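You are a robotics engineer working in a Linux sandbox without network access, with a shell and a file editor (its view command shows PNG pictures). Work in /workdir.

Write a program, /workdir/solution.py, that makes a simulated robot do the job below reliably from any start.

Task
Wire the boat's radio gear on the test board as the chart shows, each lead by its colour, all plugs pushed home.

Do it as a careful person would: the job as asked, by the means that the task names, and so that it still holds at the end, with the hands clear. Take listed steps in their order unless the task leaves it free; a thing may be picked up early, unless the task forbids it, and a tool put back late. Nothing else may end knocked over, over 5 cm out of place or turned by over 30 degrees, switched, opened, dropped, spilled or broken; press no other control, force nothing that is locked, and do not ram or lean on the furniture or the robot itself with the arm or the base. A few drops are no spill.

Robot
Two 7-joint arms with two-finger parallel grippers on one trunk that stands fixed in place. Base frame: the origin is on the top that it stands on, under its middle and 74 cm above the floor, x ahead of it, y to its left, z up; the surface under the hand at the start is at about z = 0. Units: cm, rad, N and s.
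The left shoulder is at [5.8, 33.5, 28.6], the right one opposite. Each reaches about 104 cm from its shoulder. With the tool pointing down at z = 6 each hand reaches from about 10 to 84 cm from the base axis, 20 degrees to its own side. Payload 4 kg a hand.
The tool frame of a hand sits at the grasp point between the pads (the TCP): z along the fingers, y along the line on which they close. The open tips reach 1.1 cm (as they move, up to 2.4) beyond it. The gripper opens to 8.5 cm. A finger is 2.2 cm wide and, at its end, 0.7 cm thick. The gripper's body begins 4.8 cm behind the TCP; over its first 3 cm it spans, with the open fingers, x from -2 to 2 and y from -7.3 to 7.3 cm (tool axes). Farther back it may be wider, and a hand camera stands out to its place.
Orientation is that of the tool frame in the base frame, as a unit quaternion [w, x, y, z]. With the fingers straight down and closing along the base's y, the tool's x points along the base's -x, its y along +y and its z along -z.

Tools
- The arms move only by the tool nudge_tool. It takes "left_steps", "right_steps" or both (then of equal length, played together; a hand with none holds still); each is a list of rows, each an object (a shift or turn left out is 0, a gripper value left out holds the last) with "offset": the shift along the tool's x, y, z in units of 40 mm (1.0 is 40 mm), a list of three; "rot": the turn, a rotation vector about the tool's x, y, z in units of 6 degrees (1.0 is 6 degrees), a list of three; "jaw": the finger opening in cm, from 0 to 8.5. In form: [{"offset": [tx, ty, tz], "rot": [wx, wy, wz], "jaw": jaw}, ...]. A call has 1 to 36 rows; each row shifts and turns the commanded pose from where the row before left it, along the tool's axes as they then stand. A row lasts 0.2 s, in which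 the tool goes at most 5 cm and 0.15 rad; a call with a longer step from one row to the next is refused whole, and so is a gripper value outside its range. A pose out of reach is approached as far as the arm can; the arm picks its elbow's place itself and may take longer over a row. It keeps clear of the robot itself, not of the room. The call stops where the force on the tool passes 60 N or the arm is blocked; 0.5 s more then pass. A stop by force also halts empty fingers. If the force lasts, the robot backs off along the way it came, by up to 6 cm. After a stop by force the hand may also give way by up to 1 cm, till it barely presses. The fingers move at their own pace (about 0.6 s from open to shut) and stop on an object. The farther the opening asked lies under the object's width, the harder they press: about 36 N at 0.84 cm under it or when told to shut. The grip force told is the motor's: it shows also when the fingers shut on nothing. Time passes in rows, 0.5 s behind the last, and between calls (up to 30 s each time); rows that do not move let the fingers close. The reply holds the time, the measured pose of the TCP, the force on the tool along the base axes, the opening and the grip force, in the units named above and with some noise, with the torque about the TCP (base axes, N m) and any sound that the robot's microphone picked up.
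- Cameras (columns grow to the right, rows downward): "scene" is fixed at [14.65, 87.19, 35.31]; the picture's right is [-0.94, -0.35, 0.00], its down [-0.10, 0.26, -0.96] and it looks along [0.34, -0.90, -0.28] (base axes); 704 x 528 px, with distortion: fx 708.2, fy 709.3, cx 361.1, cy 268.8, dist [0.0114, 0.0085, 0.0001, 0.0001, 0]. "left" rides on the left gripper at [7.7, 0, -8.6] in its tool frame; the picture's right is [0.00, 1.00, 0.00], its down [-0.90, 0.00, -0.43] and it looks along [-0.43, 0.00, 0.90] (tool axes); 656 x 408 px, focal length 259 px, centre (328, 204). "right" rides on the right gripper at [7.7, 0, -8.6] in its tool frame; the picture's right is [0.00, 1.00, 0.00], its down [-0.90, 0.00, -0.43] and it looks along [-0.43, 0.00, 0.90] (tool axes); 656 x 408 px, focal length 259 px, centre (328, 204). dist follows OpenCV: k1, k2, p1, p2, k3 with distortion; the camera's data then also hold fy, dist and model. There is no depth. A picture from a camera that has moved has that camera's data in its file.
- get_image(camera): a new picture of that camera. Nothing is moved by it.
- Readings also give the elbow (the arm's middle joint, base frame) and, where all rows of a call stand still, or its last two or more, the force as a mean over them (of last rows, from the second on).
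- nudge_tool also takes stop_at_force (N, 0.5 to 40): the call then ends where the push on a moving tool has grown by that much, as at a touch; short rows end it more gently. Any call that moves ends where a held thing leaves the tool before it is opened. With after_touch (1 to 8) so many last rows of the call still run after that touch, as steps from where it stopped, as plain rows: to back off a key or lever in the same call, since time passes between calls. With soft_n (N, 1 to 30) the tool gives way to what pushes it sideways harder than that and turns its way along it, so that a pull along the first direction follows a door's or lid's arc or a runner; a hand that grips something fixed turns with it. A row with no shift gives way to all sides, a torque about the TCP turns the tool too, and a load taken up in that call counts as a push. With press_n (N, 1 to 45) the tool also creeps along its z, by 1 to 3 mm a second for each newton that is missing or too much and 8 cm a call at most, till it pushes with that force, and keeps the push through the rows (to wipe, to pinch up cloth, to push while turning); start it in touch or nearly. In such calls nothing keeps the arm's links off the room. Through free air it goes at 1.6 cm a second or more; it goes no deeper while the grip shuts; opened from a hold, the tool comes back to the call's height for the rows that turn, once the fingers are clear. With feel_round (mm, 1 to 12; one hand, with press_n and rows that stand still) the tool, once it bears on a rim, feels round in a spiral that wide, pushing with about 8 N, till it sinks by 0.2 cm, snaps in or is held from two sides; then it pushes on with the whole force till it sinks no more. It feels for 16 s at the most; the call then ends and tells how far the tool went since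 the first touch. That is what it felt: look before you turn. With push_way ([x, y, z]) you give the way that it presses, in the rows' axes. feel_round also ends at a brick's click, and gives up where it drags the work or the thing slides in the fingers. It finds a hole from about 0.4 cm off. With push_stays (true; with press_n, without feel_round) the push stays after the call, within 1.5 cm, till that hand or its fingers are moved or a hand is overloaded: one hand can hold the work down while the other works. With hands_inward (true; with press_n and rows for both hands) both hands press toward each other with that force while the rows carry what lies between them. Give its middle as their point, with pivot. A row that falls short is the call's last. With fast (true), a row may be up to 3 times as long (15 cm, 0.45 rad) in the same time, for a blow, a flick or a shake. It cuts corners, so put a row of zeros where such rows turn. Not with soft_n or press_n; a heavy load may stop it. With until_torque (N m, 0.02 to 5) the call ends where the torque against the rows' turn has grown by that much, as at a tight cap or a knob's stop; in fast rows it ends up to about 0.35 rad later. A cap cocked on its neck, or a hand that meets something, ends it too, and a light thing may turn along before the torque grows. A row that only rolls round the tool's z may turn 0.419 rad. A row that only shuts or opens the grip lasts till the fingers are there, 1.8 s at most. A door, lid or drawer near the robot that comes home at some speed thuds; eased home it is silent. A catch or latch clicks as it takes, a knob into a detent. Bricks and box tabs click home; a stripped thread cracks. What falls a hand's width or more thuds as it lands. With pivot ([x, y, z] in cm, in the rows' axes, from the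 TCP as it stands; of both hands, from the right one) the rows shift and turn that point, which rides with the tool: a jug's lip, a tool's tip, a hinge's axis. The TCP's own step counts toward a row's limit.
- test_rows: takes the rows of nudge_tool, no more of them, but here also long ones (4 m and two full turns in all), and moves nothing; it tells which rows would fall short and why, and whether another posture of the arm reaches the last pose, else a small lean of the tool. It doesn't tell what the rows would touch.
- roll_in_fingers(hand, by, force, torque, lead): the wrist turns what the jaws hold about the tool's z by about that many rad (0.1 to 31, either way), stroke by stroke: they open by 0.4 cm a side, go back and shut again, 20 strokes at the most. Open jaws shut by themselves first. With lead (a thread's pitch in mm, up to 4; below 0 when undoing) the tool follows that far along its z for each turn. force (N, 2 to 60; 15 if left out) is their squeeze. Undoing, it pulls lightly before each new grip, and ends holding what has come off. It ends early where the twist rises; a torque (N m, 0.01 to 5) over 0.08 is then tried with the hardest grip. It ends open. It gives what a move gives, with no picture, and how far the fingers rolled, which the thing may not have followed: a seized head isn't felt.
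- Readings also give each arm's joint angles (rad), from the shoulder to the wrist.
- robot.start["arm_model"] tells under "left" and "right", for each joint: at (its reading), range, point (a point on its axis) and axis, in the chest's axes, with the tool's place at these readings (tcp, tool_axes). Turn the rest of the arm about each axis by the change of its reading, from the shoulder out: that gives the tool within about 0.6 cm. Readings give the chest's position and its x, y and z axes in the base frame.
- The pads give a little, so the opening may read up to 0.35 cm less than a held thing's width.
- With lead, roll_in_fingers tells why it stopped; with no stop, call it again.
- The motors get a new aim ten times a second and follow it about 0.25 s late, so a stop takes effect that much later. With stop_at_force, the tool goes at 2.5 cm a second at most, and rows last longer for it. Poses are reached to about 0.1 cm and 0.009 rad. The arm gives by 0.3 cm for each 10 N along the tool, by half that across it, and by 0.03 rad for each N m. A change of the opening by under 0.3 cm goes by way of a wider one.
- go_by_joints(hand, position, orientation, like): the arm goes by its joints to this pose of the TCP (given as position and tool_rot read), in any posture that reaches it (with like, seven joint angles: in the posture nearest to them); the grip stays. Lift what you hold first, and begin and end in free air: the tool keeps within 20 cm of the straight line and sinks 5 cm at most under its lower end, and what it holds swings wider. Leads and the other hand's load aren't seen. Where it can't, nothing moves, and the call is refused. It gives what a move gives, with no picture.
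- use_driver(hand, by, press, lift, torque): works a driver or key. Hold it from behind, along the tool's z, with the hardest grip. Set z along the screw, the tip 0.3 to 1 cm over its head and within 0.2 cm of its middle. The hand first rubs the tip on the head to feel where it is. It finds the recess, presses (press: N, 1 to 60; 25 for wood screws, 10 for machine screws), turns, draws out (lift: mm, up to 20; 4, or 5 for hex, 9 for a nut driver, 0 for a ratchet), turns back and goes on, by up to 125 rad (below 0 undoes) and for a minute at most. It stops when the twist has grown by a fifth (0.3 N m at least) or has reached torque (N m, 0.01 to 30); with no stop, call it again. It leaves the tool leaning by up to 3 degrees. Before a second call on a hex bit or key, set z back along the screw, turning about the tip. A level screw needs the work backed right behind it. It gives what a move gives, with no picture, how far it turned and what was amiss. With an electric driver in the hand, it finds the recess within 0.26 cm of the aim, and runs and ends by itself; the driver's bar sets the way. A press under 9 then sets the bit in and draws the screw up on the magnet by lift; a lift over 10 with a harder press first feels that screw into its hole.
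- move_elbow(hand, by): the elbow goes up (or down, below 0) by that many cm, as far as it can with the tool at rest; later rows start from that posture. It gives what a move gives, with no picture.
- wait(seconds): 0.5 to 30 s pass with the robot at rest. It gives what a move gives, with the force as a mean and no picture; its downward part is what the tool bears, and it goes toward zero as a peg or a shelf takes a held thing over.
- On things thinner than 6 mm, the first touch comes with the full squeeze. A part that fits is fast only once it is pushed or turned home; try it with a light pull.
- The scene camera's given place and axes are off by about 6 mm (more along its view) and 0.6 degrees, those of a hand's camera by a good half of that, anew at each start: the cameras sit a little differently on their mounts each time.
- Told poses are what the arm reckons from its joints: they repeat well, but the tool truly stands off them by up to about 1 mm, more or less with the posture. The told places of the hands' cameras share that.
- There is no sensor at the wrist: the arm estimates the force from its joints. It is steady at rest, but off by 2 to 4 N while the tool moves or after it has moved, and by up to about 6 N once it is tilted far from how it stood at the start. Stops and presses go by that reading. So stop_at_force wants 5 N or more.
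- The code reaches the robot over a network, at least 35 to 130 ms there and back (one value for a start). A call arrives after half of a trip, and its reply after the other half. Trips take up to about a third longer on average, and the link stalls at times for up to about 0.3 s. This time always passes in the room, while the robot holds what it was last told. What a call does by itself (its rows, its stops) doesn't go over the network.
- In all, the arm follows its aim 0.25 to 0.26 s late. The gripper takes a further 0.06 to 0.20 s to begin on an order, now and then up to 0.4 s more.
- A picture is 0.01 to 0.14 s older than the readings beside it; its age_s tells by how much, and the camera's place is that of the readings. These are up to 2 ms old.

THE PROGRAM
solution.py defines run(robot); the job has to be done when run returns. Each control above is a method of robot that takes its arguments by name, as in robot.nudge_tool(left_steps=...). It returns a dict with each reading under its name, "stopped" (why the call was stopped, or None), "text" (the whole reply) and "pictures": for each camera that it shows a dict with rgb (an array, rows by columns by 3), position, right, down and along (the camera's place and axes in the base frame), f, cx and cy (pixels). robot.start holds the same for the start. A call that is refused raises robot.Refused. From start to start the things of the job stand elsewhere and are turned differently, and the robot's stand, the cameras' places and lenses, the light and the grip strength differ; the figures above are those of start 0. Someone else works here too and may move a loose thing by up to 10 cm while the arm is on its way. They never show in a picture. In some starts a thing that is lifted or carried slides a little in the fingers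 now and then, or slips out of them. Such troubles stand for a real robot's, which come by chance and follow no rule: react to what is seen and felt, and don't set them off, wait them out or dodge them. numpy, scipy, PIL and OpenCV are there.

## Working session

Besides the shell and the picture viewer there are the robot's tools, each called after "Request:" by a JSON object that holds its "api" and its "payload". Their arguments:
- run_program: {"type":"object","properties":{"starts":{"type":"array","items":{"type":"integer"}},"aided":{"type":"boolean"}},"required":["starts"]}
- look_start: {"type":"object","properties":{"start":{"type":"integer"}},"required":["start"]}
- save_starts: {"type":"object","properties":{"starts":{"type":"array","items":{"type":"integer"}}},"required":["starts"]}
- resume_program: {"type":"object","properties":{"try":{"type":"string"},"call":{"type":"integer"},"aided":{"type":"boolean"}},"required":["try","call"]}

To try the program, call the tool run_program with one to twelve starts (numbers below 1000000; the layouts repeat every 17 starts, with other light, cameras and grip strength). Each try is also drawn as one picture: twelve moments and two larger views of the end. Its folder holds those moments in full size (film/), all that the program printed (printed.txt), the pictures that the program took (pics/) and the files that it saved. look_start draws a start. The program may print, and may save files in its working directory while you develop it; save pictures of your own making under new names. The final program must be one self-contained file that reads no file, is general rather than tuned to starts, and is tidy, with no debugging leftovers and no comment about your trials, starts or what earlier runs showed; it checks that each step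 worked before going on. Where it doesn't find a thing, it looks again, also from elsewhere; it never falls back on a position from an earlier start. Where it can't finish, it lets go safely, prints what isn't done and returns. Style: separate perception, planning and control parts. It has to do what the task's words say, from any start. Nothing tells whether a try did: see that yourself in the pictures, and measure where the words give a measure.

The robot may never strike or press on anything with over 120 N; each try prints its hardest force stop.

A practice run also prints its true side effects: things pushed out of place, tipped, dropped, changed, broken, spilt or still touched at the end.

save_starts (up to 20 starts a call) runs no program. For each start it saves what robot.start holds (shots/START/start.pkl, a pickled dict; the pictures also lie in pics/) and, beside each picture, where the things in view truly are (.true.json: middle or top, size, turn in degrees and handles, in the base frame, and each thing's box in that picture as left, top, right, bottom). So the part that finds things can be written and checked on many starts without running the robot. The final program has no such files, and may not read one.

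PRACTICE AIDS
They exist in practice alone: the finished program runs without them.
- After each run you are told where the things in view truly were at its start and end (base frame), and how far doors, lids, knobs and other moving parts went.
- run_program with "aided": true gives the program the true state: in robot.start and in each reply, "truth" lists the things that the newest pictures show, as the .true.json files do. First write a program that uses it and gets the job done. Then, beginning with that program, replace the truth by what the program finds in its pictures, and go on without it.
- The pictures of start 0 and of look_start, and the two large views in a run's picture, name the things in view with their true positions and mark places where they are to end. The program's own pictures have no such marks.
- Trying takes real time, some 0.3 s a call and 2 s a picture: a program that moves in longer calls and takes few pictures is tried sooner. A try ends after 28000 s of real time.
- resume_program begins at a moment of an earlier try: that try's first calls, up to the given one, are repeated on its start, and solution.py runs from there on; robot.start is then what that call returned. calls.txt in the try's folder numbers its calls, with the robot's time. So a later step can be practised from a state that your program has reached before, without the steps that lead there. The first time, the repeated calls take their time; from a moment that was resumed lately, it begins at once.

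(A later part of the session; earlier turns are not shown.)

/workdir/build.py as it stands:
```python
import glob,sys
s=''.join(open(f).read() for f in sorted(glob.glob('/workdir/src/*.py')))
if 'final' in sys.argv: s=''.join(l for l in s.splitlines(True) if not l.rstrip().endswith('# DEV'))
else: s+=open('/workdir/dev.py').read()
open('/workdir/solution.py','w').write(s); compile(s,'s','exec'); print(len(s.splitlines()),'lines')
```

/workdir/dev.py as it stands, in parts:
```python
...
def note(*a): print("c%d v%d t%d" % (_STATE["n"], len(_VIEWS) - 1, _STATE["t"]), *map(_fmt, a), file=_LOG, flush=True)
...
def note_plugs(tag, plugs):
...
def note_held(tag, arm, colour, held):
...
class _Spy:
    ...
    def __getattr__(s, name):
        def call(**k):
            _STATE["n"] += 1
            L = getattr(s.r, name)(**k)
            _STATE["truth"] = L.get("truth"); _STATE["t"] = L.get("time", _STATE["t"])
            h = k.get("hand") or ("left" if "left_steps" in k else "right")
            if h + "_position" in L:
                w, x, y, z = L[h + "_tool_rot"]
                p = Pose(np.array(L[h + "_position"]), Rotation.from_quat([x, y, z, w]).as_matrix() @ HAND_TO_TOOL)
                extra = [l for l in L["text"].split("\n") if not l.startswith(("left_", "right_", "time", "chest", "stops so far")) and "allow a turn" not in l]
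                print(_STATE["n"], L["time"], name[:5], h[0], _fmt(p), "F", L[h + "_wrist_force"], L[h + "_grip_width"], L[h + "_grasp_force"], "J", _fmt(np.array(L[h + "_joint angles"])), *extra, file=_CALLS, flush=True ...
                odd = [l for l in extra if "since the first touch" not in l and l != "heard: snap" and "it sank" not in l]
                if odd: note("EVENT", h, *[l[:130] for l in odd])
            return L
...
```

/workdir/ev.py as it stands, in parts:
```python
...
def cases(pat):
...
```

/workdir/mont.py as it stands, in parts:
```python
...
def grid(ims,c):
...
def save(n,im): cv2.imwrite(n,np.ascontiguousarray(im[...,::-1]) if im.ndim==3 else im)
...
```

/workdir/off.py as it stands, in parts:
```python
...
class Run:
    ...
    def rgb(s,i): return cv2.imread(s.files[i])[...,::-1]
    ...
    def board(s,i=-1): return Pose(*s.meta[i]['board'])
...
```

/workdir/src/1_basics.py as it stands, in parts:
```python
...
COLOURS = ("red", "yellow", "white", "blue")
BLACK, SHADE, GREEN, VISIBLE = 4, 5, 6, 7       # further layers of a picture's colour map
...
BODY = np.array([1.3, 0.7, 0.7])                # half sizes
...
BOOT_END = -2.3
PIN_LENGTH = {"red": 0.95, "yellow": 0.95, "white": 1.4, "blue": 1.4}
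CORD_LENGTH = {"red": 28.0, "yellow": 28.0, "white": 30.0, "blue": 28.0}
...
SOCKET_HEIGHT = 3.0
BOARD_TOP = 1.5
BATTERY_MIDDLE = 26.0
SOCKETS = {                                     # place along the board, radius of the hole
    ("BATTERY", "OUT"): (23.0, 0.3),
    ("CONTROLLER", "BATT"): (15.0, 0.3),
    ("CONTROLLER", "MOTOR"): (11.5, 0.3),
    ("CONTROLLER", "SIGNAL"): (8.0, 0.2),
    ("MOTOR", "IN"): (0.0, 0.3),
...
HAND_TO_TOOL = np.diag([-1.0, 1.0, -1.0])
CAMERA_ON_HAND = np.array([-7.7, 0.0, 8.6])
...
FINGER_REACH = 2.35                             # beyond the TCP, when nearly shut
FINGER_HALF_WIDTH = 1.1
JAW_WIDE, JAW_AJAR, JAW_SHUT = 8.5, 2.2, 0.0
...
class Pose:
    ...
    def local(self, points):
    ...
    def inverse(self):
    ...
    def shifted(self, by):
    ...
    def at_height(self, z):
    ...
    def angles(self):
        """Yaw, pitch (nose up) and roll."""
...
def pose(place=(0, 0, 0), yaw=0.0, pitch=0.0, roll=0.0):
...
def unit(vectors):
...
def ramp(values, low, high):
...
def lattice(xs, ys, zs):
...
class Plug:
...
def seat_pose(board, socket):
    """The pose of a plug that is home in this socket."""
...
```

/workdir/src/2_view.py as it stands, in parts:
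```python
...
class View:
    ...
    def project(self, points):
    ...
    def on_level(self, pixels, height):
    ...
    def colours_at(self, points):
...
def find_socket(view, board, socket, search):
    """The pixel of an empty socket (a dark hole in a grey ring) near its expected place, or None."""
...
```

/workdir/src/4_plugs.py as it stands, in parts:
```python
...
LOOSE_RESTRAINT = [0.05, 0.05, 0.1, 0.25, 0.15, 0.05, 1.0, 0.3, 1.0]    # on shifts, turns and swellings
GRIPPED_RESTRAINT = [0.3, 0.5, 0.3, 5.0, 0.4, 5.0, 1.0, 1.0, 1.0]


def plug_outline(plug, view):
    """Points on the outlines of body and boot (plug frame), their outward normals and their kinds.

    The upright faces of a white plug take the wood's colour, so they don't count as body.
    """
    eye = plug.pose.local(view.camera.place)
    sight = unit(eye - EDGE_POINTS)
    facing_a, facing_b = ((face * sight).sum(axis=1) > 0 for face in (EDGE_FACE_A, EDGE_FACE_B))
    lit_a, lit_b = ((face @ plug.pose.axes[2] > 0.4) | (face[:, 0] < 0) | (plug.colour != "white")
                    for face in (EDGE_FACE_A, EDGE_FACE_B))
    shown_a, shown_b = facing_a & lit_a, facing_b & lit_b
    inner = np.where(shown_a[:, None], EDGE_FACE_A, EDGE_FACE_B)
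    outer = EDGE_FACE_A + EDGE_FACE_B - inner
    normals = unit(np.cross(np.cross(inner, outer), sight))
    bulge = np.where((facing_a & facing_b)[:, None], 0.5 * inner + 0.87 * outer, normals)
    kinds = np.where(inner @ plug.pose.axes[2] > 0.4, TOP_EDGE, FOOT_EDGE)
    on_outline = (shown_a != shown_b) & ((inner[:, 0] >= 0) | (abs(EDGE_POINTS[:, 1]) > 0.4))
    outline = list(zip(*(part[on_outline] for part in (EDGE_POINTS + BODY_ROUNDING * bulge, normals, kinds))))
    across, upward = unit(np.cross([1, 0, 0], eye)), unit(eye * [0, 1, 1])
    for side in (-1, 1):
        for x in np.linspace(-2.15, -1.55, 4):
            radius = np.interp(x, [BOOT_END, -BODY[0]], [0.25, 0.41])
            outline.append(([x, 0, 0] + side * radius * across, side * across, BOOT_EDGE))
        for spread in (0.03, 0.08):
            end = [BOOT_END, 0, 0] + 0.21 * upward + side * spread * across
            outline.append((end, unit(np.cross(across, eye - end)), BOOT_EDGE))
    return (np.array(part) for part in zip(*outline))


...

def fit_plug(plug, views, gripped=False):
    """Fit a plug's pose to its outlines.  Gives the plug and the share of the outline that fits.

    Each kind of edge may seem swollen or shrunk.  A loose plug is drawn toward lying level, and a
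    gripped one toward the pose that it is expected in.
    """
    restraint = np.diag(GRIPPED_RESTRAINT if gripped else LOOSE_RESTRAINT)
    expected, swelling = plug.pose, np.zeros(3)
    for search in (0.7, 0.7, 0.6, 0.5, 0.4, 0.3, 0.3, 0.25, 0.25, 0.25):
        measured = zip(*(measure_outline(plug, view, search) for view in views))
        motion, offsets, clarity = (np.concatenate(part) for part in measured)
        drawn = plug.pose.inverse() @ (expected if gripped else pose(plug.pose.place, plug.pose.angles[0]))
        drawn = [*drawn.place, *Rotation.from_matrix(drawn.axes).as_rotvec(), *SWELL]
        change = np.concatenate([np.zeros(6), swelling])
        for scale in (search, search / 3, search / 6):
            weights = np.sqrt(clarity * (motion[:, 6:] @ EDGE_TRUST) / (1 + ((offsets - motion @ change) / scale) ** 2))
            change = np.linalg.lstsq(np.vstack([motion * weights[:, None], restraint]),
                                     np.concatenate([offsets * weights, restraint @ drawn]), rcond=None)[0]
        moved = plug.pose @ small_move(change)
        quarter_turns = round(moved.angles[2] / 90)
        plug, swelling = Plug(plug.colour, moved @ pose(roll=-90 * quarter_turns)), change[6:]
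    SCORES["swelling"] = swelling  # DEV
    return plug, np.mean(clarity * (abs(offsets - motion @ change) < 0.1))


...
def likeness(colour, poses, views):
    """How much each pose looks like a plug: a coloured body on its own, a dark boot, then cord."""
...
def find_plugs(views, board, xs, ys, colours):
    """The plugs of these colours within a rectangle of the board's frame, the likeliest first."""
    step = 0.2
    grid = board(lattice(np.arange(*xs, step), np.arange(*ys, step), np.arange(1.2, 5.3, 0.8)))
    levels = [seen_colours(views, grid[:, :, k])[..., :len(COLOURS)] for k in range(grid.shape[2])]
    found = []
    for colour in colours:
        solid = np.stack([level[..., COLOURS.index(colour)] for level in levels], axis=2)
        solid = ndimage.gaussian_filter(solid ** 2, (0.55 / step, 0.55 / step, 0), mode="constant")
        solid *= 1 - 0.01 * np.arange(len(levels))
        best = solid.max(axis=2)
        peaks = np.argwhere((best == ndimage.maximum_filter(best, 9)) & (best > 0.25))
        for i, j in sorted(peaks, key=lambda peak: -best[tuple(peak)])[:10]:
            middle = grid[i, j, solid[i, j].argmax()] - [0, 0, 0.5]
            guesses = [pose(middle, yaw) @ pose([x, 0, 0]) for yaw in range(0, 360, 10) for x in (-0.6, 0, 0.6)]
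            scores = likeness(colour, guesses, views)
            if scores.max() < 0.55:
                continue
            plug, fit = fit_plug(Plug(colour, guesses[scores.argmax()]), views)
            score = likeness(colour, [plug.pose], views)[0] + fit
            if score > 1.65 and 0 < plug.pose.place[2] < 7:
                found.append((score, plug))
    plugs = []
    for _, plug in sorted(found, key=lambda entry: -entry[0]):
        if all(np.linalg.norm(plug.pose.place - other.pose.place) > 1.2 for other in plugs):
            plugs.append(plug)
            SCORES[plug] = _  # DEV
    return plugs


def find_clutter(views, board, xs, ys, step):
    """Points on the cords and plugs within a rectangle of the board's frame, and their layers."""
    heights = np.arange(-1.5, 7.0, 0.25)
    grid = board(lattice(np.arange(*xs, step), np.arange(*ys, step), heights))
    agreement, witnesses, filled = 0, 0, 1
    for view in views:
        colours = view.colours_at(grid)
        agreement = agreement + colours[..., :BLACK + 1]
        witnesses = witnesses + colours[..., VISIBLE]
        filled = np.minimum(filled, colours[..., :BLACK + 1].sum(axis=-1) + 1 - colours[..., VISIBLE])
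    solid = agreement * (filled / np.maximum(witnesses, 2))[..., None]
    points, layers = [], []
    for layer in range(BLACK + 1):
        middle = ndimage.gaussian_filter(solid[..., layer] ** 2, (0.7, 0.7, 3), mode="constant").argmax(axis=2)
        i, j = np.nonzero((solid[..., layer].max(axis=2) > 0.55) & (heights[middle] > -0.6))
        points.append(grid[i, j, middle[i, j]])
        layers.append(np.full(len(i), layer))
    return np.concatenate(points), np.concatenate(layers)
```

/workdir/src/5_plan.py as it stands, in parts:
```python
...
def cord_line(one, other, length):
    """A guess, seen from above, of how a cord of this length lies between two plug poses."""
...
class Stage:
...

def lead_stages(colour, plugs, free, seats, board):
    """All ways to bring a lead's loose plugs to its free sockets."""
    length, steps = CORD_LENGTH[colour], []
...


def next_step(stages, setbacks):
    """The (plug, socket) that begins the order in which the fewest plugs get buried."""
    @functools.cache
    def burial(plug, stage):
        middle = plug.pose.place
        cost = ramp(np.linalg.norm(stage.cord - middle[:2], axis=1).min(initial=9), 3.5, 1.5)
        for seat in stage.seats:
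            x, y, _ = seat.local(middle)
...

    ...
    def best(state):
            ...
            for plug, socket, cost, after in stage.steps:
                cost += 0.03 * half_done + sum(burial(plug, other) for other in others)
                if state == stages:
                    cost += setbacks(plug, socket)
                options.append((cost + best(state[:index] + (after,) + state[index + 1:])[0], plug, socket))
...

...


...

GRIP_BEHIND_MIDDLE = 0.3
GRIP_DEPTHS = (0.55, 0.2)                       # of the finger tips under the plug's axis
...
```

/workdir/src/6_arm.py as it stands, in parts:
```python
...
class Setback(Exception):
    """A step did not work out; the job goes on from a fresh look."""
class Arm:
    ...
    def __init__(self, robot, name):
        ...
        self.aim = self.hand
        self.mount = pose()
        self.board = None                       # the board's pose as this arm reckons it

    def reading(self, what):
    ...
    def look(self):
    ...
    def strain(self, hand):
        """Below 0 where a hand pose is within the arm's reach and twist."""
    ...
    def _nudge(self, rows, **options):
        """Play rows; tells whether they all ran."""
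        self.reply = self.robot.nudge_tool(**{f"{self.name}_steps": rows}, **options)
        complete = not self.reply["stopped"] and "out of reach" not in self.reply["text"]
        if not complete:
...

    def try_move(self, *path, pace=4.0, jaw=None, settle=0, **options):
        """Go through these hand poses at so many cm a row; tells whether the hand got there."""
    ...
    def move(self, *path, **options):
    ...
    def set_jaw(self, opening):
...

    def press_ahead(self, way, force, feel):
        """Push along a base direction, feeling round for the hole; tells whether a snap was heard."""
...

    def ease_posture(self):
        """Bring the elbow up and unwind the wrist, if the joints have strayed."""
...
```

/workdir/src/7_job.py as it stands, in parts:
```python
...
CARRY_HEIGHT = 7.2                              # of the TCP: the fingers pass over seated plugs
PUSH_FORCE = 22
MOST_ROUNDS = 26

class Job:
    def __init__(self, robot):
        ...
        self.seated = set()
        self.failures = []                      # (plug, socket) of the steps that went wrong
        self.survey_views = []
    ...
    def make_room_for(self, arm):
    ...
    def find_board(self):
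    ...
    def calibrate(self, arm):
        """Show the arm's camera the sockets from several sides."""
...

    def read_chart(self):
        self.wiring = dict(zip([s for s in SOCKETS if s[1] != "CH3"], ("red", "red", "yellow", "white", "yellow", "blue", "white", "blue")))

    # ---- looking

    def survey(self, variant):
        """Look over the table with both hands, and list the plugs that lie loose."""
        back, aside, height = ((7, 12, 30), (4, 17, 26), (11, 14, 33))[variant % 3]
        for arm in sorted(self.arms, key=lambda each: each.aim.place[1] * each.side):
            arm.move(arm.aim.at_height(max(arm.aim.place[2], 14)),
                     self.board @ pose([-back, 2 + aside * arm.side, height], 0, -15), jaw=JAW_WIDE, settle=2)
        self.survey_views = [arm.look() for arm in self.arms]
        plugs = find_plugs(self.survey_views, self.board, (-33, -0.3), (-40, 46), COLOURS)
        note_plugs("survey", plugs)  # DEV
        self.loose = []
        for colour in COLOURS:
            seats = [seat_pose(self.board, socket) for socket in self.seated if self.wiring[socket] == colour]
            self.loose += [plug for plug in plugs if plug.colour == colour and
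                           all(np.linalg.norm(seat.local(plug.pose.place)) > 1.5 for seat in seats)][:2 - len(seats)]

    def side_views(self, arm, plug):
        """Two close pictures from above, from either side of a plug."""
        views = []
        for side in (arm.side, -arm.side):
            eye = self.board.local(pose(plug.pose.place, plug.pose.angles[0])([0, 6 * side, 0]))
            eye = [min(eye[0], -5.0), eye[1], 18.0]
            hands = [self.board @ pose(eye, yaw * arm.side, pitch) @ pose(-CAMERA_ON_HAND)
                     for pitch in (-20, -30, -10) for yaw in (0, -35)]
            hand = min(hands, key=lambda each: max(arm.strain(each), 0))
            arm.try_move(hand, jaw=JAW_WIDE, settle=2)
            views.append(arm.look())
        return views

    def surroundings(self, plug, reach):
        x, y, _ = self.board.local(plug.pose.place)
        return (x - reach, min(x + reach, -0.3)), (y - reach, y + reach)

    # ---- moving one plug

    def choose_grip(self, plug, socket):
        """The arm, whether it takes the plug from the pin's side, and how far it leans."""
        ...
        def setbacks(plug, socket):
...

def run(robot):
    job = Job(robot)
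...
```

```bash
cd /workdir && python3 - <<'E'
s=open('src/4_plugs.py').read()
s=s.replace('''GRIPPED_RESTRAINT = [0.3, 0.5, 0.3, 5.0, 0.4, 5.0, 1.0, 1.0, 1.0]
''','''GRIPPED_RESTRAINT = [0.3, 0.5, 0.3, 5.0, 0.4, 5.0, 1.0, 1.0, 1.0]
SEATED_RESTRAINT = [0.05, 1.0, 5.0, 0.1, 3.0, 1.0, 1.0, 1.0, 1.0]
''')
s=s.replace('def fit_plug(plug, views, gripped=False):','def fit_plug(plug, views, restraint=None):')
s=s.replace('''A loose plug is drawn toward lying level, and a
    gripped one toward the pose that it is expected in.
    """
    restraint = np.diag(GRIPPED_RESTRAINT if gripped else LOOSE_RESTRAINT)
    expected, swelling = plug.pose, np.zeros(3)
''','''A restraint draws the plug toward the pose that
    it is expected in; without one it is drawn only toward lying level.
    """
    expected, swelling = restraint and plug.pose, np.zeros(3)
    restraint = np.diag(restraint or LOOSE_RESTRAINT)
''')
s=s.replace('(expected if gripped else pose(','(expected or pose(')
s=s.replace('end = [BOOT_END, 0, 0] + 0.21','end = [BOOT_END + 0.04 * (plug.colour != "white"), 0, 0] + 0.21')
s+='''def follow_cord(plug, points):
    """Poses along the cord behind a plug, a cm apart, as far as these points of its colour show it."""
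    trail = [pose(plug.pose([BOOT_END, 0, 0]), plug.pose.angles[0])]
    while len(trail) < 10:
        options = []
        for bend in range(-24, 25, 6):
            ahead = trail[-1] @ pose(yaw=bend) @ pose([-1, 0, 0])
            near = points[np.linalg.norm((points - ahead.place) * [1, 1, 0.2], axis=1) < 0.35]
            options.append((len(near) - abs(bend) / 10, ahead, near))
        support, ahead, near = max(options, key=lambda option: option[0])
        if support < 3:
            break
        trail.append(ahead.at_height(np.median(near[:, 2])))
    return trail


def measure_held(plug, view):
    """The plug as it sits in the fingers, or None if it is not seen about where it is expected."""
    seen, fit = fit_plug(plug, [view], GRIPPED_RESTRAINT)
    slide = plug.pose.inverse() @ seen.pose
    boot = view.colours_at(seen.pose([[-1.7, 0, 0.2], [-2.0, 0, 0.2]]))[:, BLACK].mean()
    note("   held", slide, fit, boot)  # DEV
    if fit > 0.6 and boot > 0.3 and np.linalg.norm(slide.place) < 0.7 and abs(slide.angles[1]) < 15:
        return seen
    return None


def is_home(colour, seat, views):
    """Whether a plug of this colour is seen right up against its socket."""
    seen, fit = max((fit_plug(Plug(colour, seat @ pose([-gap, 0, 0])), views, SEATED_RESTRAINT) for gap in (0, 0.6, 1.2)),
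                    key=lambda result: result[1])
    note("   home?", colour, seat.inverse() @ seen.pose, fit)  # DEV
    return fit > 0.4 and seat.local(seen.pose.place)[0] > -0.3


'''
open('src/4_plugs.py','w').write(s)

s=open('src/5_plan.py').read()
s=s.replace('''def lead_stages(''','''def burial(plug, seats, cord):
    """How badly seated plugs and their cord would lie in the way of taking a loose plug."""
    middle = plug.pose.place
    cost = ramp(np.linalg.norm(cord - middle[:2], axis=1).min(initial=9), 3.5, 1.5)
    for seat in seats:
        x, y, _ = seat.local(middle)
        cost += 3 * ramp(x, -7.5, -4.5) * ramp(abs(y), 3.6, 2.6)
    return cost


def lead_stages(''')
s=s.replace('''other.pose.place)
        steps.append''','''other.pose.place)
            cost += burial(trailing[0], [seat], cord_line(seat, trailing[0].pose, length)[:14])
        steps.append''')
a=s.index('    @functools.cache\n    def burial'); b=s.index('    @functools.cache\n    def best')
s=s[:a]+'''    @functools.cache
    def buried(plug, stage):
        return burial(plug, stage.seats, stage.cord)

'''+s[b:]
s=s.replace('sum(burial(plug, other) for','sum(buried(plug, other) for').replace('setbacks(plug, socket)','setbacks(plug)')
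a=s.index('GRIP_BEHIND_MIDDLE = 0.3')
s=s[:a]+'''FIRM_HOLDS = (-0.3, 0.05, -0.8)                 # places along a plug where it can be held to push it
LOOSE_HOLDS = (-1.7, 1.2, -2.7, 2.6)            # places that serve only to draw it into the open
GRIP_DEPTHS = (0.55, 0.2)                       # of the finger tips under the plug's axis


@dataclass(frozen=True, eq=False)
class Grip:
    hand: Pose
    along: float                                # where it holds the lead, from the plug's middle
    opening: float
    retreat: float                              # how far to draw the plug back before lifting it

    @property
    def firm(self):
        return self.along in FIRM_HOLDS


def grip_pose(spot, reverse, lean, depth=GRIP_DEPTHS[0]):
    """The hand's pose for holding a spot of a lead by its sides, with the finger tips off the table."""
    yaw, pitch, _ = spot.angles
    pitch = 0 if abs(pitch) < 2.5 else np.clip(pitch, -25, 20)
    hand = pose(spot.place, yaw, pitch) @ pose(yaw=180 * reverse, pitch=lean) @ pose([0, 0, FINGER_REACH - depth])
    lowest = hand(lattice((-FINGER_HALF_WIDTH, FINGER_HALF_WIDTH), [0], [-FINGER_REACH]))[..., 2].min()
    return hand.shifted([0, 0, max(0.0, 0.12 - lowest)])


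def hits_gear(hand, opening, board, seats):
    """Whether the fingers would meet the board, its units or a plug that is seated in them."""
    across = np.outer((-1, 1), opening / 2 + np.array([0, 0.6, 1.3])).ravel()
    fingers = hand(lattice((-FINGER_HALF_WIDTH, 0, FINGER_HALF_WIDTH), across,
                           np.arange(-FINGER_REACH, 3, 0.6)).reshape(-1, 3))
    x, y, z = board.local(fingers).T
    if np.any((x > -0.15) & (y > BOARD_ENDS[0]) & (y < BOARD_ENDS[1]) & (z < UNIT_TOP)):
        return True
    return any((abs(seat.local(fingers) + [0.5, 0, 0]) < [1.85, 0.75, 0.8]).all(axis=1).any() for seat in seats)


def crowding(hand, opening, points):
    """How much clutter the fingers would trap between them, press down or push aside."""
    x, y, z = hand.local(points).T
    over_tips, outward = z + FINGER_REACH + 0.25, abs(y) - opening / 2
    harm = np.select([outward < 0.45, outward < 0.8, (outward < 1.4) & (over_tips > 0.9)], [1, 0.5, 0.15])
    return 0.05 * harm[(over_tips > 0) & (abs(x) < FINGER_HALF_WIDTH + 0.1)].sum()


def plan_grips(plug, reverse, lean, clutter, board, seats):
    """Ways to take a plug, each with its cost.

    Where something lies over or against the plug, the cheapest way holds its boot or cord instead,
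    so that it can be drawn out and laid in the open.
    """
    points, layers = clutter
    coloured = layers == COLOURS.index(plug.colour)
    trail = follow_cord(plug, points[coloured])
    x, y, z = plug.pose.local(points).T
    own = (coloured | (layers == BLACK)) & (x > BOOT_END - 0.6) & (x < 1.7) & (abs(y) < 1.1) & (z < 1.6)
    own |= (x > 1) & (x < 3) & (abs(y) < 0.4) & (z < 0.5)
    for spot in trail:
        own |= coloured & (abs(spot.local(points)) < [0.9, 0.55, 1.5]).all(axis=1)
    overhead = x[~own & (abs(y) < 1) & (z > 0) & (x < 3.2)]

    spots = [(along, plug.pose @ pose([along, 0, 0])) for along in FIRM_HOLDS + LOOSE_HOLDS]
    spots += [(BOOT_END - k, trail[k]) for k in range(2, len(trail) - 1)]
    options = []
    for along, spot in spots:
        on_body = abs(along) < BODY[0] + FINGER_HALF_WIDTH
        for depth, opening in itertools.product(GRIP_DEPTHS, (JAW_AJAR, 1.9)) if on_body else [(0.8, 1.4)]:
            hand = grip_pose(spot, reverse, lean, depth)
            if hits_gear(hand, opening, board, seats):
                continue
            retreat = 3.8 - overhead[overhead > along].min(initial=3.8)
            while retreat > 0 and hits_gear(hand.shifted(-retreat * spot.axes[:, 0] * [1, 1, 0]), opening, board, seats):
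                retreat -= 0.5
            cost = crowding(hand, opening, points[~own]) + 0.1 * abs(along - FIRM_HOLDS[0])
            cost += 0.1 * (along != FIRM_HOLDS[0]) + 0.8 * (along not in FIRM_HOLDS)
            cost += 0.25 * (depth == GRIP_DEPTHS[1]) + 0.15 * (opening != JAW_AJAR)
            options.append((cost, Grip(hand, along, opening, max(retreat, 0))))
    note("   grips", len(trail), *["%.2f@%.1f/%.1f/z%.1f/r%.1f" % (c, g.along, g.opening, g.hand.place[2], g.retreat) for c, g in sorted(options, key=lambda o: o[0])[:2] + options[:1]])  # DEV
    return options


def resting_spots(colour, socket, anchor, clutter, shunned, board):
    """Poses on the table where a plug may be laid down facing the board, the best first."""
    points, layers = clutter
    others = points[layers != COLOURS.index(colour)]
    if anchor:
        others = np.vstack([others, anchor(lattice(np.arange(-9, 2), [0], [0]).reshape(-1, 3))])
    options = []
    for x, y in itertools.product(np.arange(-20, -5, 1.5), np.arange(-15, 15.1, 1.5)):
        spot = board @ pose([x, SOCKETS[socket][0] + y, BODY[2]])
        span = np.linalg.norm(spot([BOOT_END, 0, 0]) - anchor([BOOT_END, 0, 0])) if anchor else 0
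        room = np.linalg.norm(spot.local(others)[:, :2] + [0.7, 0], axis=1).min(initial=4.5)
        cost = -room + 0.05 * abs(y) + 0.08 * abs(x + 8) + 0.5 * max(0, span - 0.7 * CORD_LENGTH[colour])
        cost += sum(np.linalg.norm(spot.place - place) < 3 for place in shunned)
        options.append((cost, spot))
    return [spot for _, spot in sorted(options, key=lambda option: option[0])]


'''
open('src/5_plan.py','w').write(s)

s=open('src/1_basics.py').read()
s=s.replace('BOARD_TOP = 1.5\n','BOARD_TOP = 1.5\nBOARD_ENDS = (-29.0, 34.5)\nUNIT_TOP = 4.85\n')
open('src/1_basics.py','w').write(s)

s=open('src/6_arm.py').read()
a=s.index('    def press_ahead'); b=s.index('    def ease_posture')
s=s[:a]+'''    def feel_ahead(self, way, force):
        """Push along a base direction, feeling round for a hole."""
        self._nudge([{}, {}, {}], press_n=force, feel_round=4, push_way=(HAND_TO_TOOL @ (way @ self.aim.axes)).tolist())
        self.aim = self.hand

'''+s[b:]
s=s.replace('''        complete = not''','''        self.snaps += "snap" in str(self.reply.get("heard"))
        complete = not''')
s=s.replace('''        self.mount = pose()
''','''        self.snaps = 0                          # heard so far
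        self.mount = pose()
''')
open('src/6_arm.py','w').write(s)

s=open('src/7_job.py').read()
a=s.index('    def read_chart'); b=s.index('def run(robot)')
s=s[:a]+'''    def read_chart(self):
        arm = self.arms[1]
        for y, z in ((6, 40), (-2, 37)):
            arm.try_move(self.board @ pose([-3.5, y, z], 0, 38), settle=2)
            arm.look()
        self.wiring = dict(zip([s for s in SOCKETS if s[1] != "CH3"], ("red", "red", "yellow", "white", "yellow", "blue", "white", "blue")))

    # ---- looking

    def seats(self, colour=None):
        return tuple(seat_pose(self.board, socket) for socket, wanted in self.wiring.items()
                     if socket in self.seated and colour in (None, wanted))

    def raise_hands(self, back=7, aside=12, height=30):
        for arm in sorted(self.arms, key=lambda each: each.aim.place[1] * each.side):
            arm.ease_posture()
            arm.try_move(arm.aim.at_height(max(arm.aim.place[2], 14)),
                         self.board @ pose([-back, 2 + aside * arm.side, height], 0, -15), jaw=JAW_WIDE, settle=2)

    def survey(self):
        """Look over the table with both hands, and list the plugs that lie loose."""
        for outlook, depth in (((7, 12, 30), -0.3), ((4, 19, 26), -0.3), ((11, 14, 33), -0.3), ((-1, 12, 33), 8)):
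            self.raise_hands(*outlook)
            views = [arm.look() for arm in self.arms]
            plugs = find_plugs(views, self.board, (-33, depth), (-42, 48), COLOURS)
            note_plugs("survey", plugs)  # DEV
            loose = []
            for colour in COLOURS:
                seats = self.seats(colour)
                loose += [plug for plug in plugs if plug.colour == colour and
                          all(np.linalg.norm(seat.local(plug.pose.place)) > 1.5 for seat in seats)][:2 - len(seats)]
            if outlook == (7, 12, 30) or len(loose) > len(self.loose):
                self.loose, self.survey_views = loose, views
            if len(self.loose) + len(self.seated) == len(self.wiring):
                return
            note("MISSING", len(loose), len(self.seated))  # DEV

    def look_from(self, arm, eye):
        """A picture looking down from this place of the board's frame."""
        hands = [self.board @ pose(eye, yaw * arm.side, pitch) @ pose(-CAMERA_ON_HAND)
                 for pitch in (-20, -30, -10) for yaw in (0, -35)]
        arm.try_move(min(hands, key=lambda hand: max(arm.strain(hand), 0)), jaw=JAW_WIDE, settle=2)
        return arm.look()

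    def side_views(self, arm, plug):
        """Two close pictures from above, from either side of a plug."""
        height = (19, 24, 21)[len(self.earlier_tries(plug)) % 3]
        level = pose(plug.pose.place, plug.pose.angles[0])
        eyes = [self.board.local(level([0, side * height / 3, 0])) for side in (arm.side, -arm.side)]
        back = max(0, *(x + 4 for x, _, _ in eyes))
        return [self.look_from(arm, [x - back, y, height]) for x, y, _ in eyes]

    def inspect(self):
        """Look closely along the sockets, and note which plugs are home."""
        for arm in sorted(self.arms, key=lambda each: each.aim.place[1] * each.side):
            self.make_room_for(arm)
            views = {along: self.look_from(arm, [-5, along, 21]) for along in ((20, 11) if arm.side > 0 else (-5, -16))}
            for socket, colour in self.wiring.items():
                if (SOCKETS[socket][0] - 4) * arm.side > 0:
                    near = [view for along, view in views.items() if abs(along - SOCKETS[socket][0]) < 7]
                    if is_home(colour, seat_pose(arm.board, socket), near):
                        self.seated.add(socket)
                    else:
                        note("NOT HOME", socket)  # DEV
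                        self.seated.discard(socket)

    def surroundings(self, plug, reach):
        x, y, _ = self.board.local(plug.pose.place)
        return (x - reach, min(x + reach, max(-0.3, x + 1))), (y - reach, y + reach)

    # ---- moving one plug

    def earlier_tries(self, plug):
        """The grips, if it came to one, of the tries that began with the plug about where it is now."""
        return [grip for earlier, grip in self.tries
                if earlier.colour == plug.colour and np.linalg.norm(earlier.pose.place - plug.pose.place) < 2]

    def choose_arm(self, plug, socket):
        """The arm, whether it takes the plug from the pin's side, and how far it leans."""
        options = []
        for arm, reverse, lean in itertools.product(self.arms, (False, True), (0, 12, -15, -25, -35)):
            at_plug, at_socket = (arm.strain(grip_pose(spot @ pose([FIRM_HOLDS[0], 0, 0]), reverse, lean))
                                  for spot in (plug.pose, seat_pose(self.board, socket)))
            if at_plug < 0:
                direct = not reverse and lean >= 0 and at_socket < 0
                cost = max(at_plug, at_socket) / 2 if direct else 50 + at_plug / 2
                options.append((cost + 20 * reverse + abs(lean), arm, reverse, lean))
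        if not options:
            raise Setback("the plug is out of reach")
        return min(options, key=lambda option: option[0])[1:]

    def measure(self, arm, plug, reverse, lean):
        """Measure a plug from close by, ending over it.  Gives the plug and the clutter around it."""
        views = self.side_views(arm, plug)
        nearby = [each for each in find_plugs(views, self.board, *self.surroundings(plug, 4), [plug.colour])
                  if all(np.linalg.norm(seat.local(each.pose.place)) > 1 for seat in self.seats())]
        note_plugs("close", nearby)  # DEV
        if not nearby:
            raise Setback("the plug is no longer where it was seen")
        plug = min(nearby, key=lambda each: np.linalg.norm(each.pose.place - plug.pose.place))
        hover = grip_pose(plug.pose, reverse, lean)
        arm.move(hover.at_height(max(HOVER_HEIGHT, hover.place[2] + 3)), settle=2)
        views.append(arm.look())
        if likeness(plug.colour, [plug.pose], views[-1:])[0] < 0.4 and not self.earlier_tries(plug):
            raise Setback("the plug has moved")
        plug, _ = fit_plug(plug, views)
        SCORES[plug] = _; note_plugs("fine", [plug])  # DEV
        return plug, find_clutter(views, self.board, *self.surroundings(plug, 11), 0.15)

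    def pick_up(self, arm, plug, grip):
        """Take a plug and lift it clear.  Gives its pose in the hand."""
        arm.move(grip.hand.at_height(arm.aim.place[2]), jaw=grip.opening, settle=3)
        arm.move(grip.hand, pace=0.5, stop_at_force=12)
        arm.set_jaw(JAW_SHUT)
        least, most = (1.1, 1.6) if grip.firm else (0.1, 2.0)
        if not least < arm.reading("grip_width") < most:
            raise Setback("the fingers did not close on the plug")
        held = arm.hand.inverse() @ plug.pose
        if grip.along > BOOT_END:
            held = pose(held.place * [1, 0, 1], 180 * round(held.angles[0] / 180), held.angles[1])
        path = [arm.aim]
        if grip.retreat:
            backward = -unit(arm.aim.axes[:, 0] * [1, 1, 0]) * np.sign(held.axes[0, 0])
            path.append(arm.aim.shifted(backward * grip.retreat + [0, 0, 0.3]))
        x, _, z = arm.board.local(Plug(plug.colour, path[-1] @ held).tip)
        if x > -0.6 and z < UNIT_TOP:
            path.append(path[-1].shifted(-arm.board.axes[:, 0] * (x + 1)))
        arm.move(*path, path[-1].at_height(max(CARRY_HEIGHT, path[-1].place[2] + 1.5)), pace=1)
        return held

    def lay_down(self, arm, plug, held, socket):
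        """Put the held plug on a free spot of the table, pointing at the board."""
        clutter = find_clutter(self.survey_views, self.board, (-25, -1), SOCKETS[socket][0] + np.array([-20, 20]), 0.25)
        ends = [*self.seats(plug.colour), *(each.pose for each in self.loose if each.colour == plug.colour and each is not plug)]
        shunned = [earlier.pose.place for earlier, _ in self.tries if earlier.colour == plug.colour] + [plug.pose.place]
        spots = resting_spots(plug.colour, socket, ends[0] if ends else None, clutter, shunned, self.board)
        hand = min((spot @ held.inverse() for spot in spots), key=lambda each: max(arm.strain(each), 0))
        hand = hand.at_height(max(hand.place[2], FINGER_REACH + 0.15) + 0.1)
        note("LAY", hand @ held)  # DEV
        height = max(CARRY_HEIGHT, arm.aim.place[2])
        arm.move(arm.aim.at_height(height), hand.at_height(height), pace=1.8)
        arm.try_move(hand, pace=0.5, stop_at_force=7)

    def line_up(self, arm, colour, held, socket):
        """Bring the held plug before its socket and look at both.

        Gives the hand's pose that will have the plug home, or None if the plug sits badly in the fingers.
        """
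        seat = seat_pose(arm.board, socket)
        before = seat @ pose([-STAND_OFF, 0, 0]) @ held.inverse()
        if abs(held.angles[0]) > 90 or before.angles[1] < -10 or arm.strain(seat @ held.inverse()) > 1:
            return None
        arm.move(before.at_height(arm.aim.place[2]), pace=1.8)
        arm.move(before, pace=1, settle=2)
        view = arm.look()
        note_held("front", arm, colour, held)  # DEV
        plug = measure_held(Plug(colour, arm.hand @ held), view)
        if plug is None:
            return None
        note_plugs("seen", [plug])  # DEV
        pixel = find_socket(view, arm.board, socket, 0.3)
        if pixel is not None:
            note("   socket", seat.local(view.on_level(pixel, seat.place[2])))  # DEV
            seat = seat @ pose(seat.local(view.on_level(pixel, seat.place[2])) * [0, 1, 0])
        home = seat @ plug.pose.inverse() @ arm.hand
        if home.angles[1] < -12 or seat.local(home([FINGER_HALF_WIDTH, 0, -FINGER_REACH]))[0] > BODY[0]:
            return None
        return home

    def push_home(self, arm, colour, home):
        """Push the lined-up plug into its socket; tells whether it snapped home."""
        way, pin, snaps = arm.board.axes[:, 0], PIN_LENGTH[colour], arm.snaps

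        def gap():
            return (home.place - arm.hand.place) @ way

        def push(force, line):
            beyond = (home.place - line.place) @ way + force * GIVE
            arm.try_move(line.shifted(way * beyond), pace=0.16, stop_at_force=force)
            note("   push", force, arm.snaps - snaps, home.inverse() @ arm.hand, arm.reading("wrist_force"))  # DEV

        arm.move(home.shifted(-way * STAND_OFF), home.shifted(-way * (pin + 0.4)), pace=0.5, settle=2)
        push(16, home)
        if arm.snaps == snaps and gap() > 0.65:
            arm.move(home.shifted(-way * (gap() + 0.3)), pace=0.5, settle=1)
            arm.feel_ahead(way, 9)
            note("   felt", arm.snaps - snaps, home.inverse() @ arm.hand)  # DEV
        if arm.snaps == snaps and gap() < pin - 0.15:
            push(28, arm.aim)
        done = arm.snaps > snaps and gap() < 0.4
        note("INSERT", done, gap())  # DEV
        arm.move(arm.hand if done else arm.hand.shifted(-way * (STAND_OFF - gap())), pace=0.5, settle=1)
        return done

    def let_go(self, arm):
        if arm.reading("grasp_force") > 3:
            arm.set_jaw(arm.reading("grip_width") + 0.8)
        arm.try_move(arm.aim.at_height(max(arm.aim.place[2], 11)), pace=1.5, settle=1)

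    def connect(self, plug, socket):
        """Plug one end of a lead in, or else lay it where it is easier to take."""
        arm = grip = None
        try:
            arm, reverse, lean = self.choose_arm(plug, socket)
            note("STEP", plug.colour, plug.pose, socket, arm.name, reverse, lean)  # DEV
            self.make_room_for(arm)
            measured, clutter = self.measure(arm, plug, reverse, lean)
            tried = [each.along for each in self.earlier_tries(plug) if each]
            options = [(cost + 0.6 * sum(abs(along - each.along) < 0.7 for along in tried) + max(arm.strain(each.hand), 0), each)
                       for cost, each in plan_grips(measured, reverse, lean, clutter, arm.board, self.seats())]
            if not options:
                raise Setback("there is no room for the fingers")
            grip = min(options, key=lambda option: option[0])[1]
            held = self.pick_up(arm, measured, grip)
            home = self.line_up(arm, plug.colour, held, socket) if grip.firm else None
            if home and self.push_home(arm, plug.colour, home):
                self.seated.add(socket)
            else:
                self.lay_down(arm, plug, held, socket)
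        finally:
            self.tries.append((plug, grip))
            if arm:
                self.let_go(arm)

    # ---- the whole job

    def choose_step(self):
        stages = tuple(lead_stages(colour, [plug for plug in self.loose if plug.colour == colour],
                                   [socket for socket, wanted in self.wiring.items() if wanted == colour and socket not in self.seated],
                                   self.seats(colour), self.board) for colour in COLOURS)
        return next_step(stages, lambda plug: max(0, len(self.earlier_tries(plug)) - 1))

    def work(self):
        for arm in self.arms:
            arm.move(pose([40, 28 * arm.side, 31]))
        for arm in self.arms:
            arm.ease_posture()
        self.find_board()
        for arm in self.arms:
            self.calibrate(arm)
        self.read_chart()
        for _ in range(MOST_ROUNDS):
            try:
                self.survey()
                plug, socket = self.choose_step()
                if plug:
                    self.connect(plug, socket)
                if not plug or len(self.seated) == len(self.wiring):
                    self.inspect()
                    if len(self.seated) == len(self.wiring):
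                        break
            except Setback as setback:
                note("SETBACK", setback)  # DEV
        self.raise_hands()


'''+s[b:]
s=s.replace('''PUSH_FORCE = 22
MOST_ROUNDS = 26''','''HOVER_HEIGHT = 8.0
STAND_OFF = 2.7                                 # of a plug from its seat, when both are looked at
GIVE = 0.03                                     # how far the arm gives for each N
MOST_ROUNDS = 18''')
s=s.replace("self.failures = []                      # (plug, socket) of the steps that went wrong","self.tries = []                         # (plug, grip) of each step so far")
open('src/7_job.py','w').write(s)
E
cat > t.py <<'E'
from ev import *
import time
for r,i,p,views in cases('007*'):
    b=r.board(i); x,y,_=b.local(p.pose.place); t=time.time()
    p,_=fit_plug(p,views)
    cl=find_clutter(views,b,(x-11,min(x+11,-.3)),(y-11,y+11),.15)
    print(r.dir[-1],i,p.colour[:3],'%.1fs'%(time.time()-t),end=' ')
    plan_grips(p,False,0,cl,b,())
E
python3 t.py | sed 's/c0 v-1 t0    grips//' | grep -v " 0.00@-0.3/2.2/z2.5/r0.0 "; python3 build.py
```

```text
0 33 whi 0.3s  10 0.00@-0.3/2.2/z2.6/r0.0 0.14@0.1/2.2/z2.6/r0.0 0.00@-0.3/2.2/z2.6/r0.0
0 57 red 0.3s  10 0.87@-0.8/1.9/z2.5/r3.7 0.97@-0.8/2.2/z2.5/r3.7 1.25@-0.3/2.2/z2.5/r3.7
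0 73 blu 0.3s  10 1.11@-1.7/2.2/z2.5/r4.3 1.24@-1.7/1.9/z2.5/r4.3 1.45@-0.3/2.2/z2.5/r4.1
0 81 blu 0.3s  10 0.26@-0.3/2.2/z2.5/r4.0 0.29@-0.3/1.9/z2.5/r4.0 0.26@-0.3/2.2/z2.5/r4.0
0 89 blu 0.2s  10 1.63@-4.3/1.4/z2.5/r6.9 1.80@-0.8/1.9/z2.5/r0.9 1.80@-0.8/1.9/z2.5/r0.9
1 65 red 0.3s  10 1.45@-4.3/1.4/z2.5/r5.8 1.55@-5.3/1.4/z2.5/r5.8 3.92@-0.3/2.2/z2.5/r4.0
2 33 yel 0.3s  10 0.38@-0.8/2.2/z2.5/r0.0 0.44@-0.8/1.9/z2.5/r0.0 0.48@-0.3/2.2/z2.5/r0.0
2 41 yel 0.3s  10 0.14@0.1/2.2/z2.6/r0.0 0.23@-0.3/2.2/z2.6/r0.0 0.23@-0.3/2.2/z2.6/r0.0
2 49 red 0.3s  10 0.02@-0.3/2.2/z2.5/r0.0 0.15@-0.3/1.9/z2.5/r0.0 0.02@-0.3/2.2/z2.5/r0.0
2 77 blu 0.3s  9 0.00@-0.3/2.2/z2.6/r0.0 0.14@0.1/2.2/z2.6/r0.0 0.00@-0.3/2.2/z2.6/r0.0
2 109 blu 0.3s  8 0.03@-0.3/2.2/z2.6/r0.0 0.15@-0.8/2.2/z2.6/r0.0 0.03@-0.3/2.2/z2.6/r0.0
2 117 blu 0.3s  9 0.11@-0.3/2.2/z2.5/r0.0 0.22@-0.3/1.9/z2.5/r0.0 0.11@-0.3/2.2/z2.5/r0.0
1175 lines
```

```bash
cd /workdir && cat > cl.py <<'E'
"""show clutter around a close-up: python3 cl.py run:view ..."""
from ev import *
ims=[]
for a in sys.argv[1:]:
    name,iv=a.split(':'); iv=int(iv); r=Run(name)
    for l in open(r.dir+'/log.txt'):
        m=re.match(r'c\d+ v%d t\d+ +fine (\w+) <(.*?)\|(.*?)>'%iv,l)
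        if m: p=Plug(m[1],pose([float(x) for x in m[2].split()],*[float(x) for x in m[3].split()]))
    views=[r.view(k) for k in (iv-2,iv-1,iv)]
    b=r.board(iv); x,y,_=b.local(p.pose.place)
    P,L=find_clutter(views,b,(x-11,min(x+11,-.3)),(y-11,y+11),.15)
    for v in views:
        w=100;c=v.project(p.pose.place).astype(int)
        ims.append(cv2.resize(np.pad(v.rgb.astype(np.uint8),((w,w),(w,w),(0,0)))[c[1]:c[1]+2*w,c[0]:c[0]+2*w][::-1,::-1],(280,280)))
    A=np.full((280,280,3),90,np.uint8);B=A.copy()
    for q,l in zip(P,L):
        u=(int(140-(q[1]-p.pose.place[1])*20),int(140-(q[0]-p.pose.place[0])*20))
        cv2.circle(A,u,1,[(255,0,0),(255,255,0),(255,255,255),(0,80,255),(0,0,0)][l],-1)
        cv2.circle(B,u,2,cv2.applyColorMap(np.uint8([[np.clip(q[2]/6*255,0,255)]]),cv2.COLORMAP_JET)[0,0,::-1].tolist(),-1)
    ims+=[A,B]
save('v/a.png',grid(ims,5))
E
python3 cl.py 007_start0:57 007_start0:73 007_start0:81 007_start2:33
```

```text
(no output)
```

View /workdir/v/a.png

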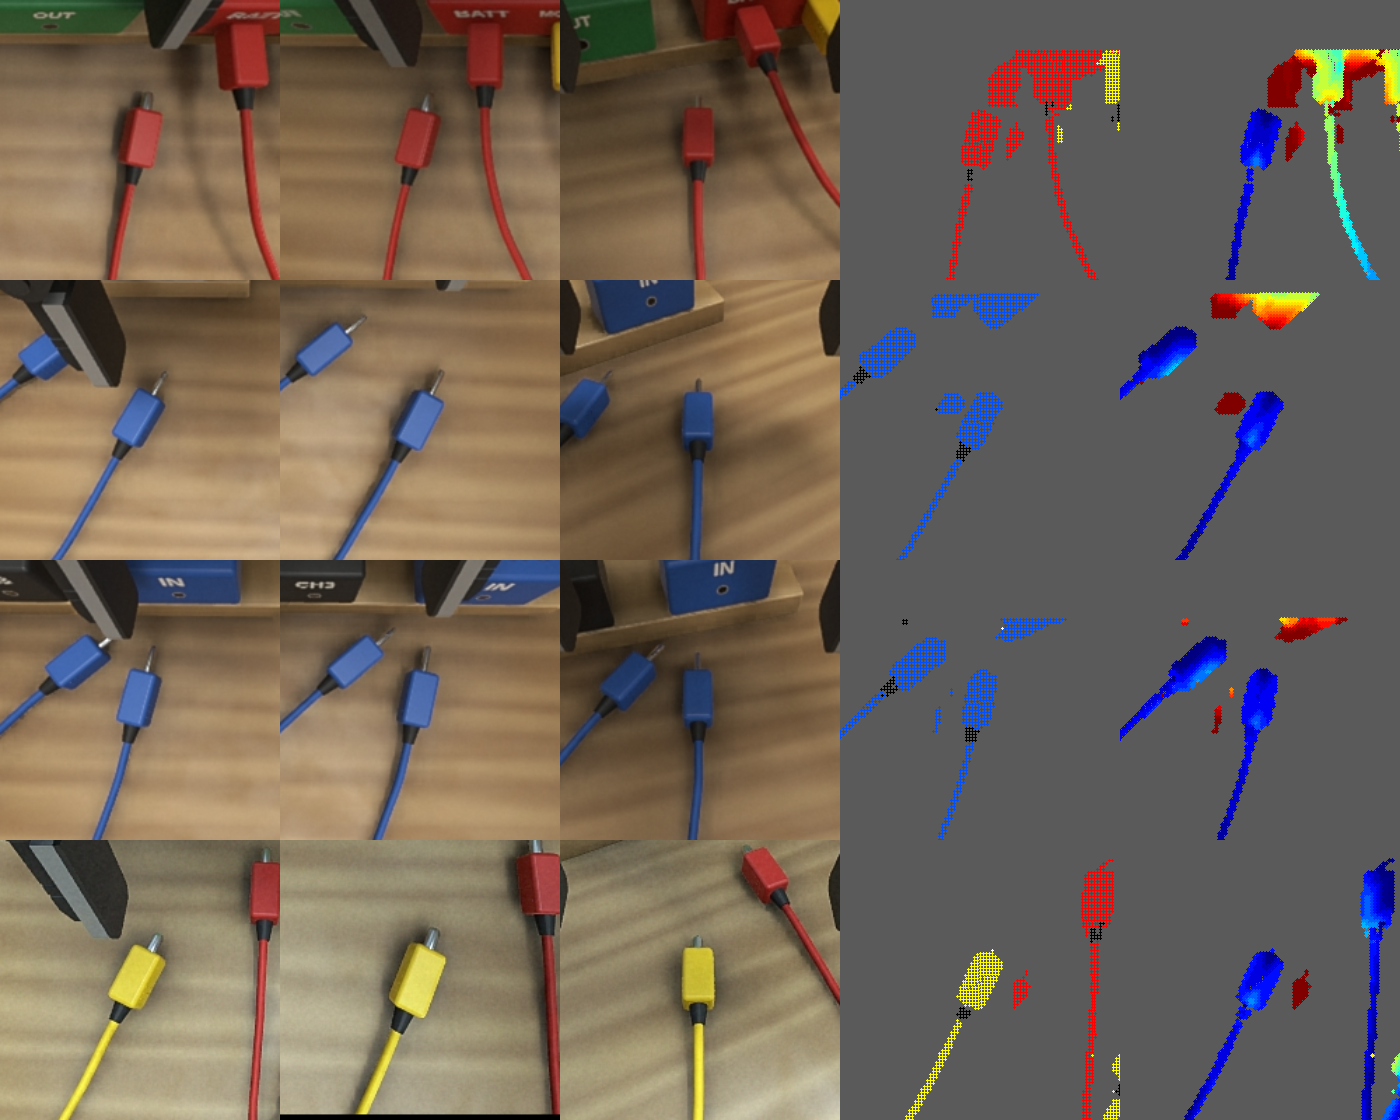

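```bash
cd /workdir && python3 - <<'E'
s=open('src/4_plugs.py').read()
s=s.replace('''    points, layers = [], []
    for layer in range(BLACK + 1):''','''    solid *= (heights[:, None] < 3.8) | (agreement > 0.75 * len(views))
    points, layers = [], []
    for layer in range(BLACK + 1):''')
s=s.replace("(heights[middle] > -0.6))","(abs(heights[middle] - 2.6) < 3.2))")
open('src/4_plugs.py','w').write(s)
s=open('src/7_job.py').read()
s=s.replace("for pitch in (-20, -30, -10) for yaw in (0, -35)]","for pitch in ((-10, -20, -30) if eye[0] < -7 else (-20, -30)) for yaw in (0, -35)]")
open('src/7_job.py','w').write(s)
E
python3 t.py | sed 's/c0 v-1 t0    grips//' | grep -v " 0.00@-0.3/2.2/z2../r0.0 "; python3 build.py
cat > sm.py <<'E'
"""one line per step"""
import sys,re,glob
for pat in sys.argv[1:]:
  for d in sorted(glob.glob('runs/'+pat)):
    print('==',d[5:]); steps=[['',[]]]
    for l in open(d+'/log.txt'):
        if 'STEP' in l: steps.append([l,[]])
        else: steps[-1][1].append(l)
    ok=0
    for h,L in steps:
        t=''.join(L); out=[]
        for l in L:
            b=' '.join(l.split()[3:])
            if re.match('SETBACK|EVENT|MISSING|NOT HOME|END|POSTURE|CRASH|LAY|felt|INSERT False',b): out.append(re.sub(r'\|.*>|\(.. ?\w* hand\)|[\'"]','',b)[:75])
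            m=re.match(r'grips \d+ (\S+)',b)
            if m and float(m[1].split('@')[0])>0.3: out.append(m[1])
            m=re.match(r'held <(\S+) \S+ (\S+)\|\S+ (\S+) \S+> (\S+) (\S+)',b)
            if m and (abs(float(m[1]))>.25 or abs(float(m[2]))>.25 or abs(float(m[3]))>5 or float(m[4])<.7 or float(m[5])<.4): out.append(l.split()[1]+' '+b)
        if t.count(' push ')>1: out.append('push2')
        if out:
            w=h.split()
            print('  ','.'*ok,*(w[:2]+[w[4],re.sub(r'\.\d+','',' '.join(w[5:9])),re.sub(r"[()',]",'',w[10][:6]+'-'+w[11]),w[12][0],w[13][0],w[14]] if w else []),'|',' | '.join(out)); ok=0
        elif h: ok+=1
E
sed -i 's/and "it sank" not in l\]/and "it sank" not in l and "as much as was asked" not in l]/' dev.py; python3 build.py
```

```text
0 57 red 0.3s  10 0.10@-0.3/2.2/z2.5/r0.0 0.17@-0.8/2.2/z2.5/r0.0 0.10@-0.3/2.2/z2.5/r0.0
0 81 blu 0.3s  10 0.05@-0.3/2.2/z2.5/r0.0 0.16@-0.3/1.9/z2.5/r0.0 0.05@-0.3/2.2/z2.5/r0.0
0 89 blu 0.3s  10 0.85@-0.8/1.9/z2.5/r0.0 1.10@-0.8/1.9/z2.8/r0.0 0.85@-0.8/1.9/z2.5/r0.0
1 65 red 0.3s  10 1.45@-4.3/1.4/z2.5/r5.8 1.55@-5.3/1.4/z2.5/r5.8 1.65@-0.3/2.2/z2.5/r3.1
2 41 yel 0.4s  10 0.14@0.1/2.2/z2.6/r0.0 0.23@-0.3/2.2/z2.6/r0.0 0.23@-0.3/2.2/z2.6/r0.0
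1176 lines
1176 lines
```

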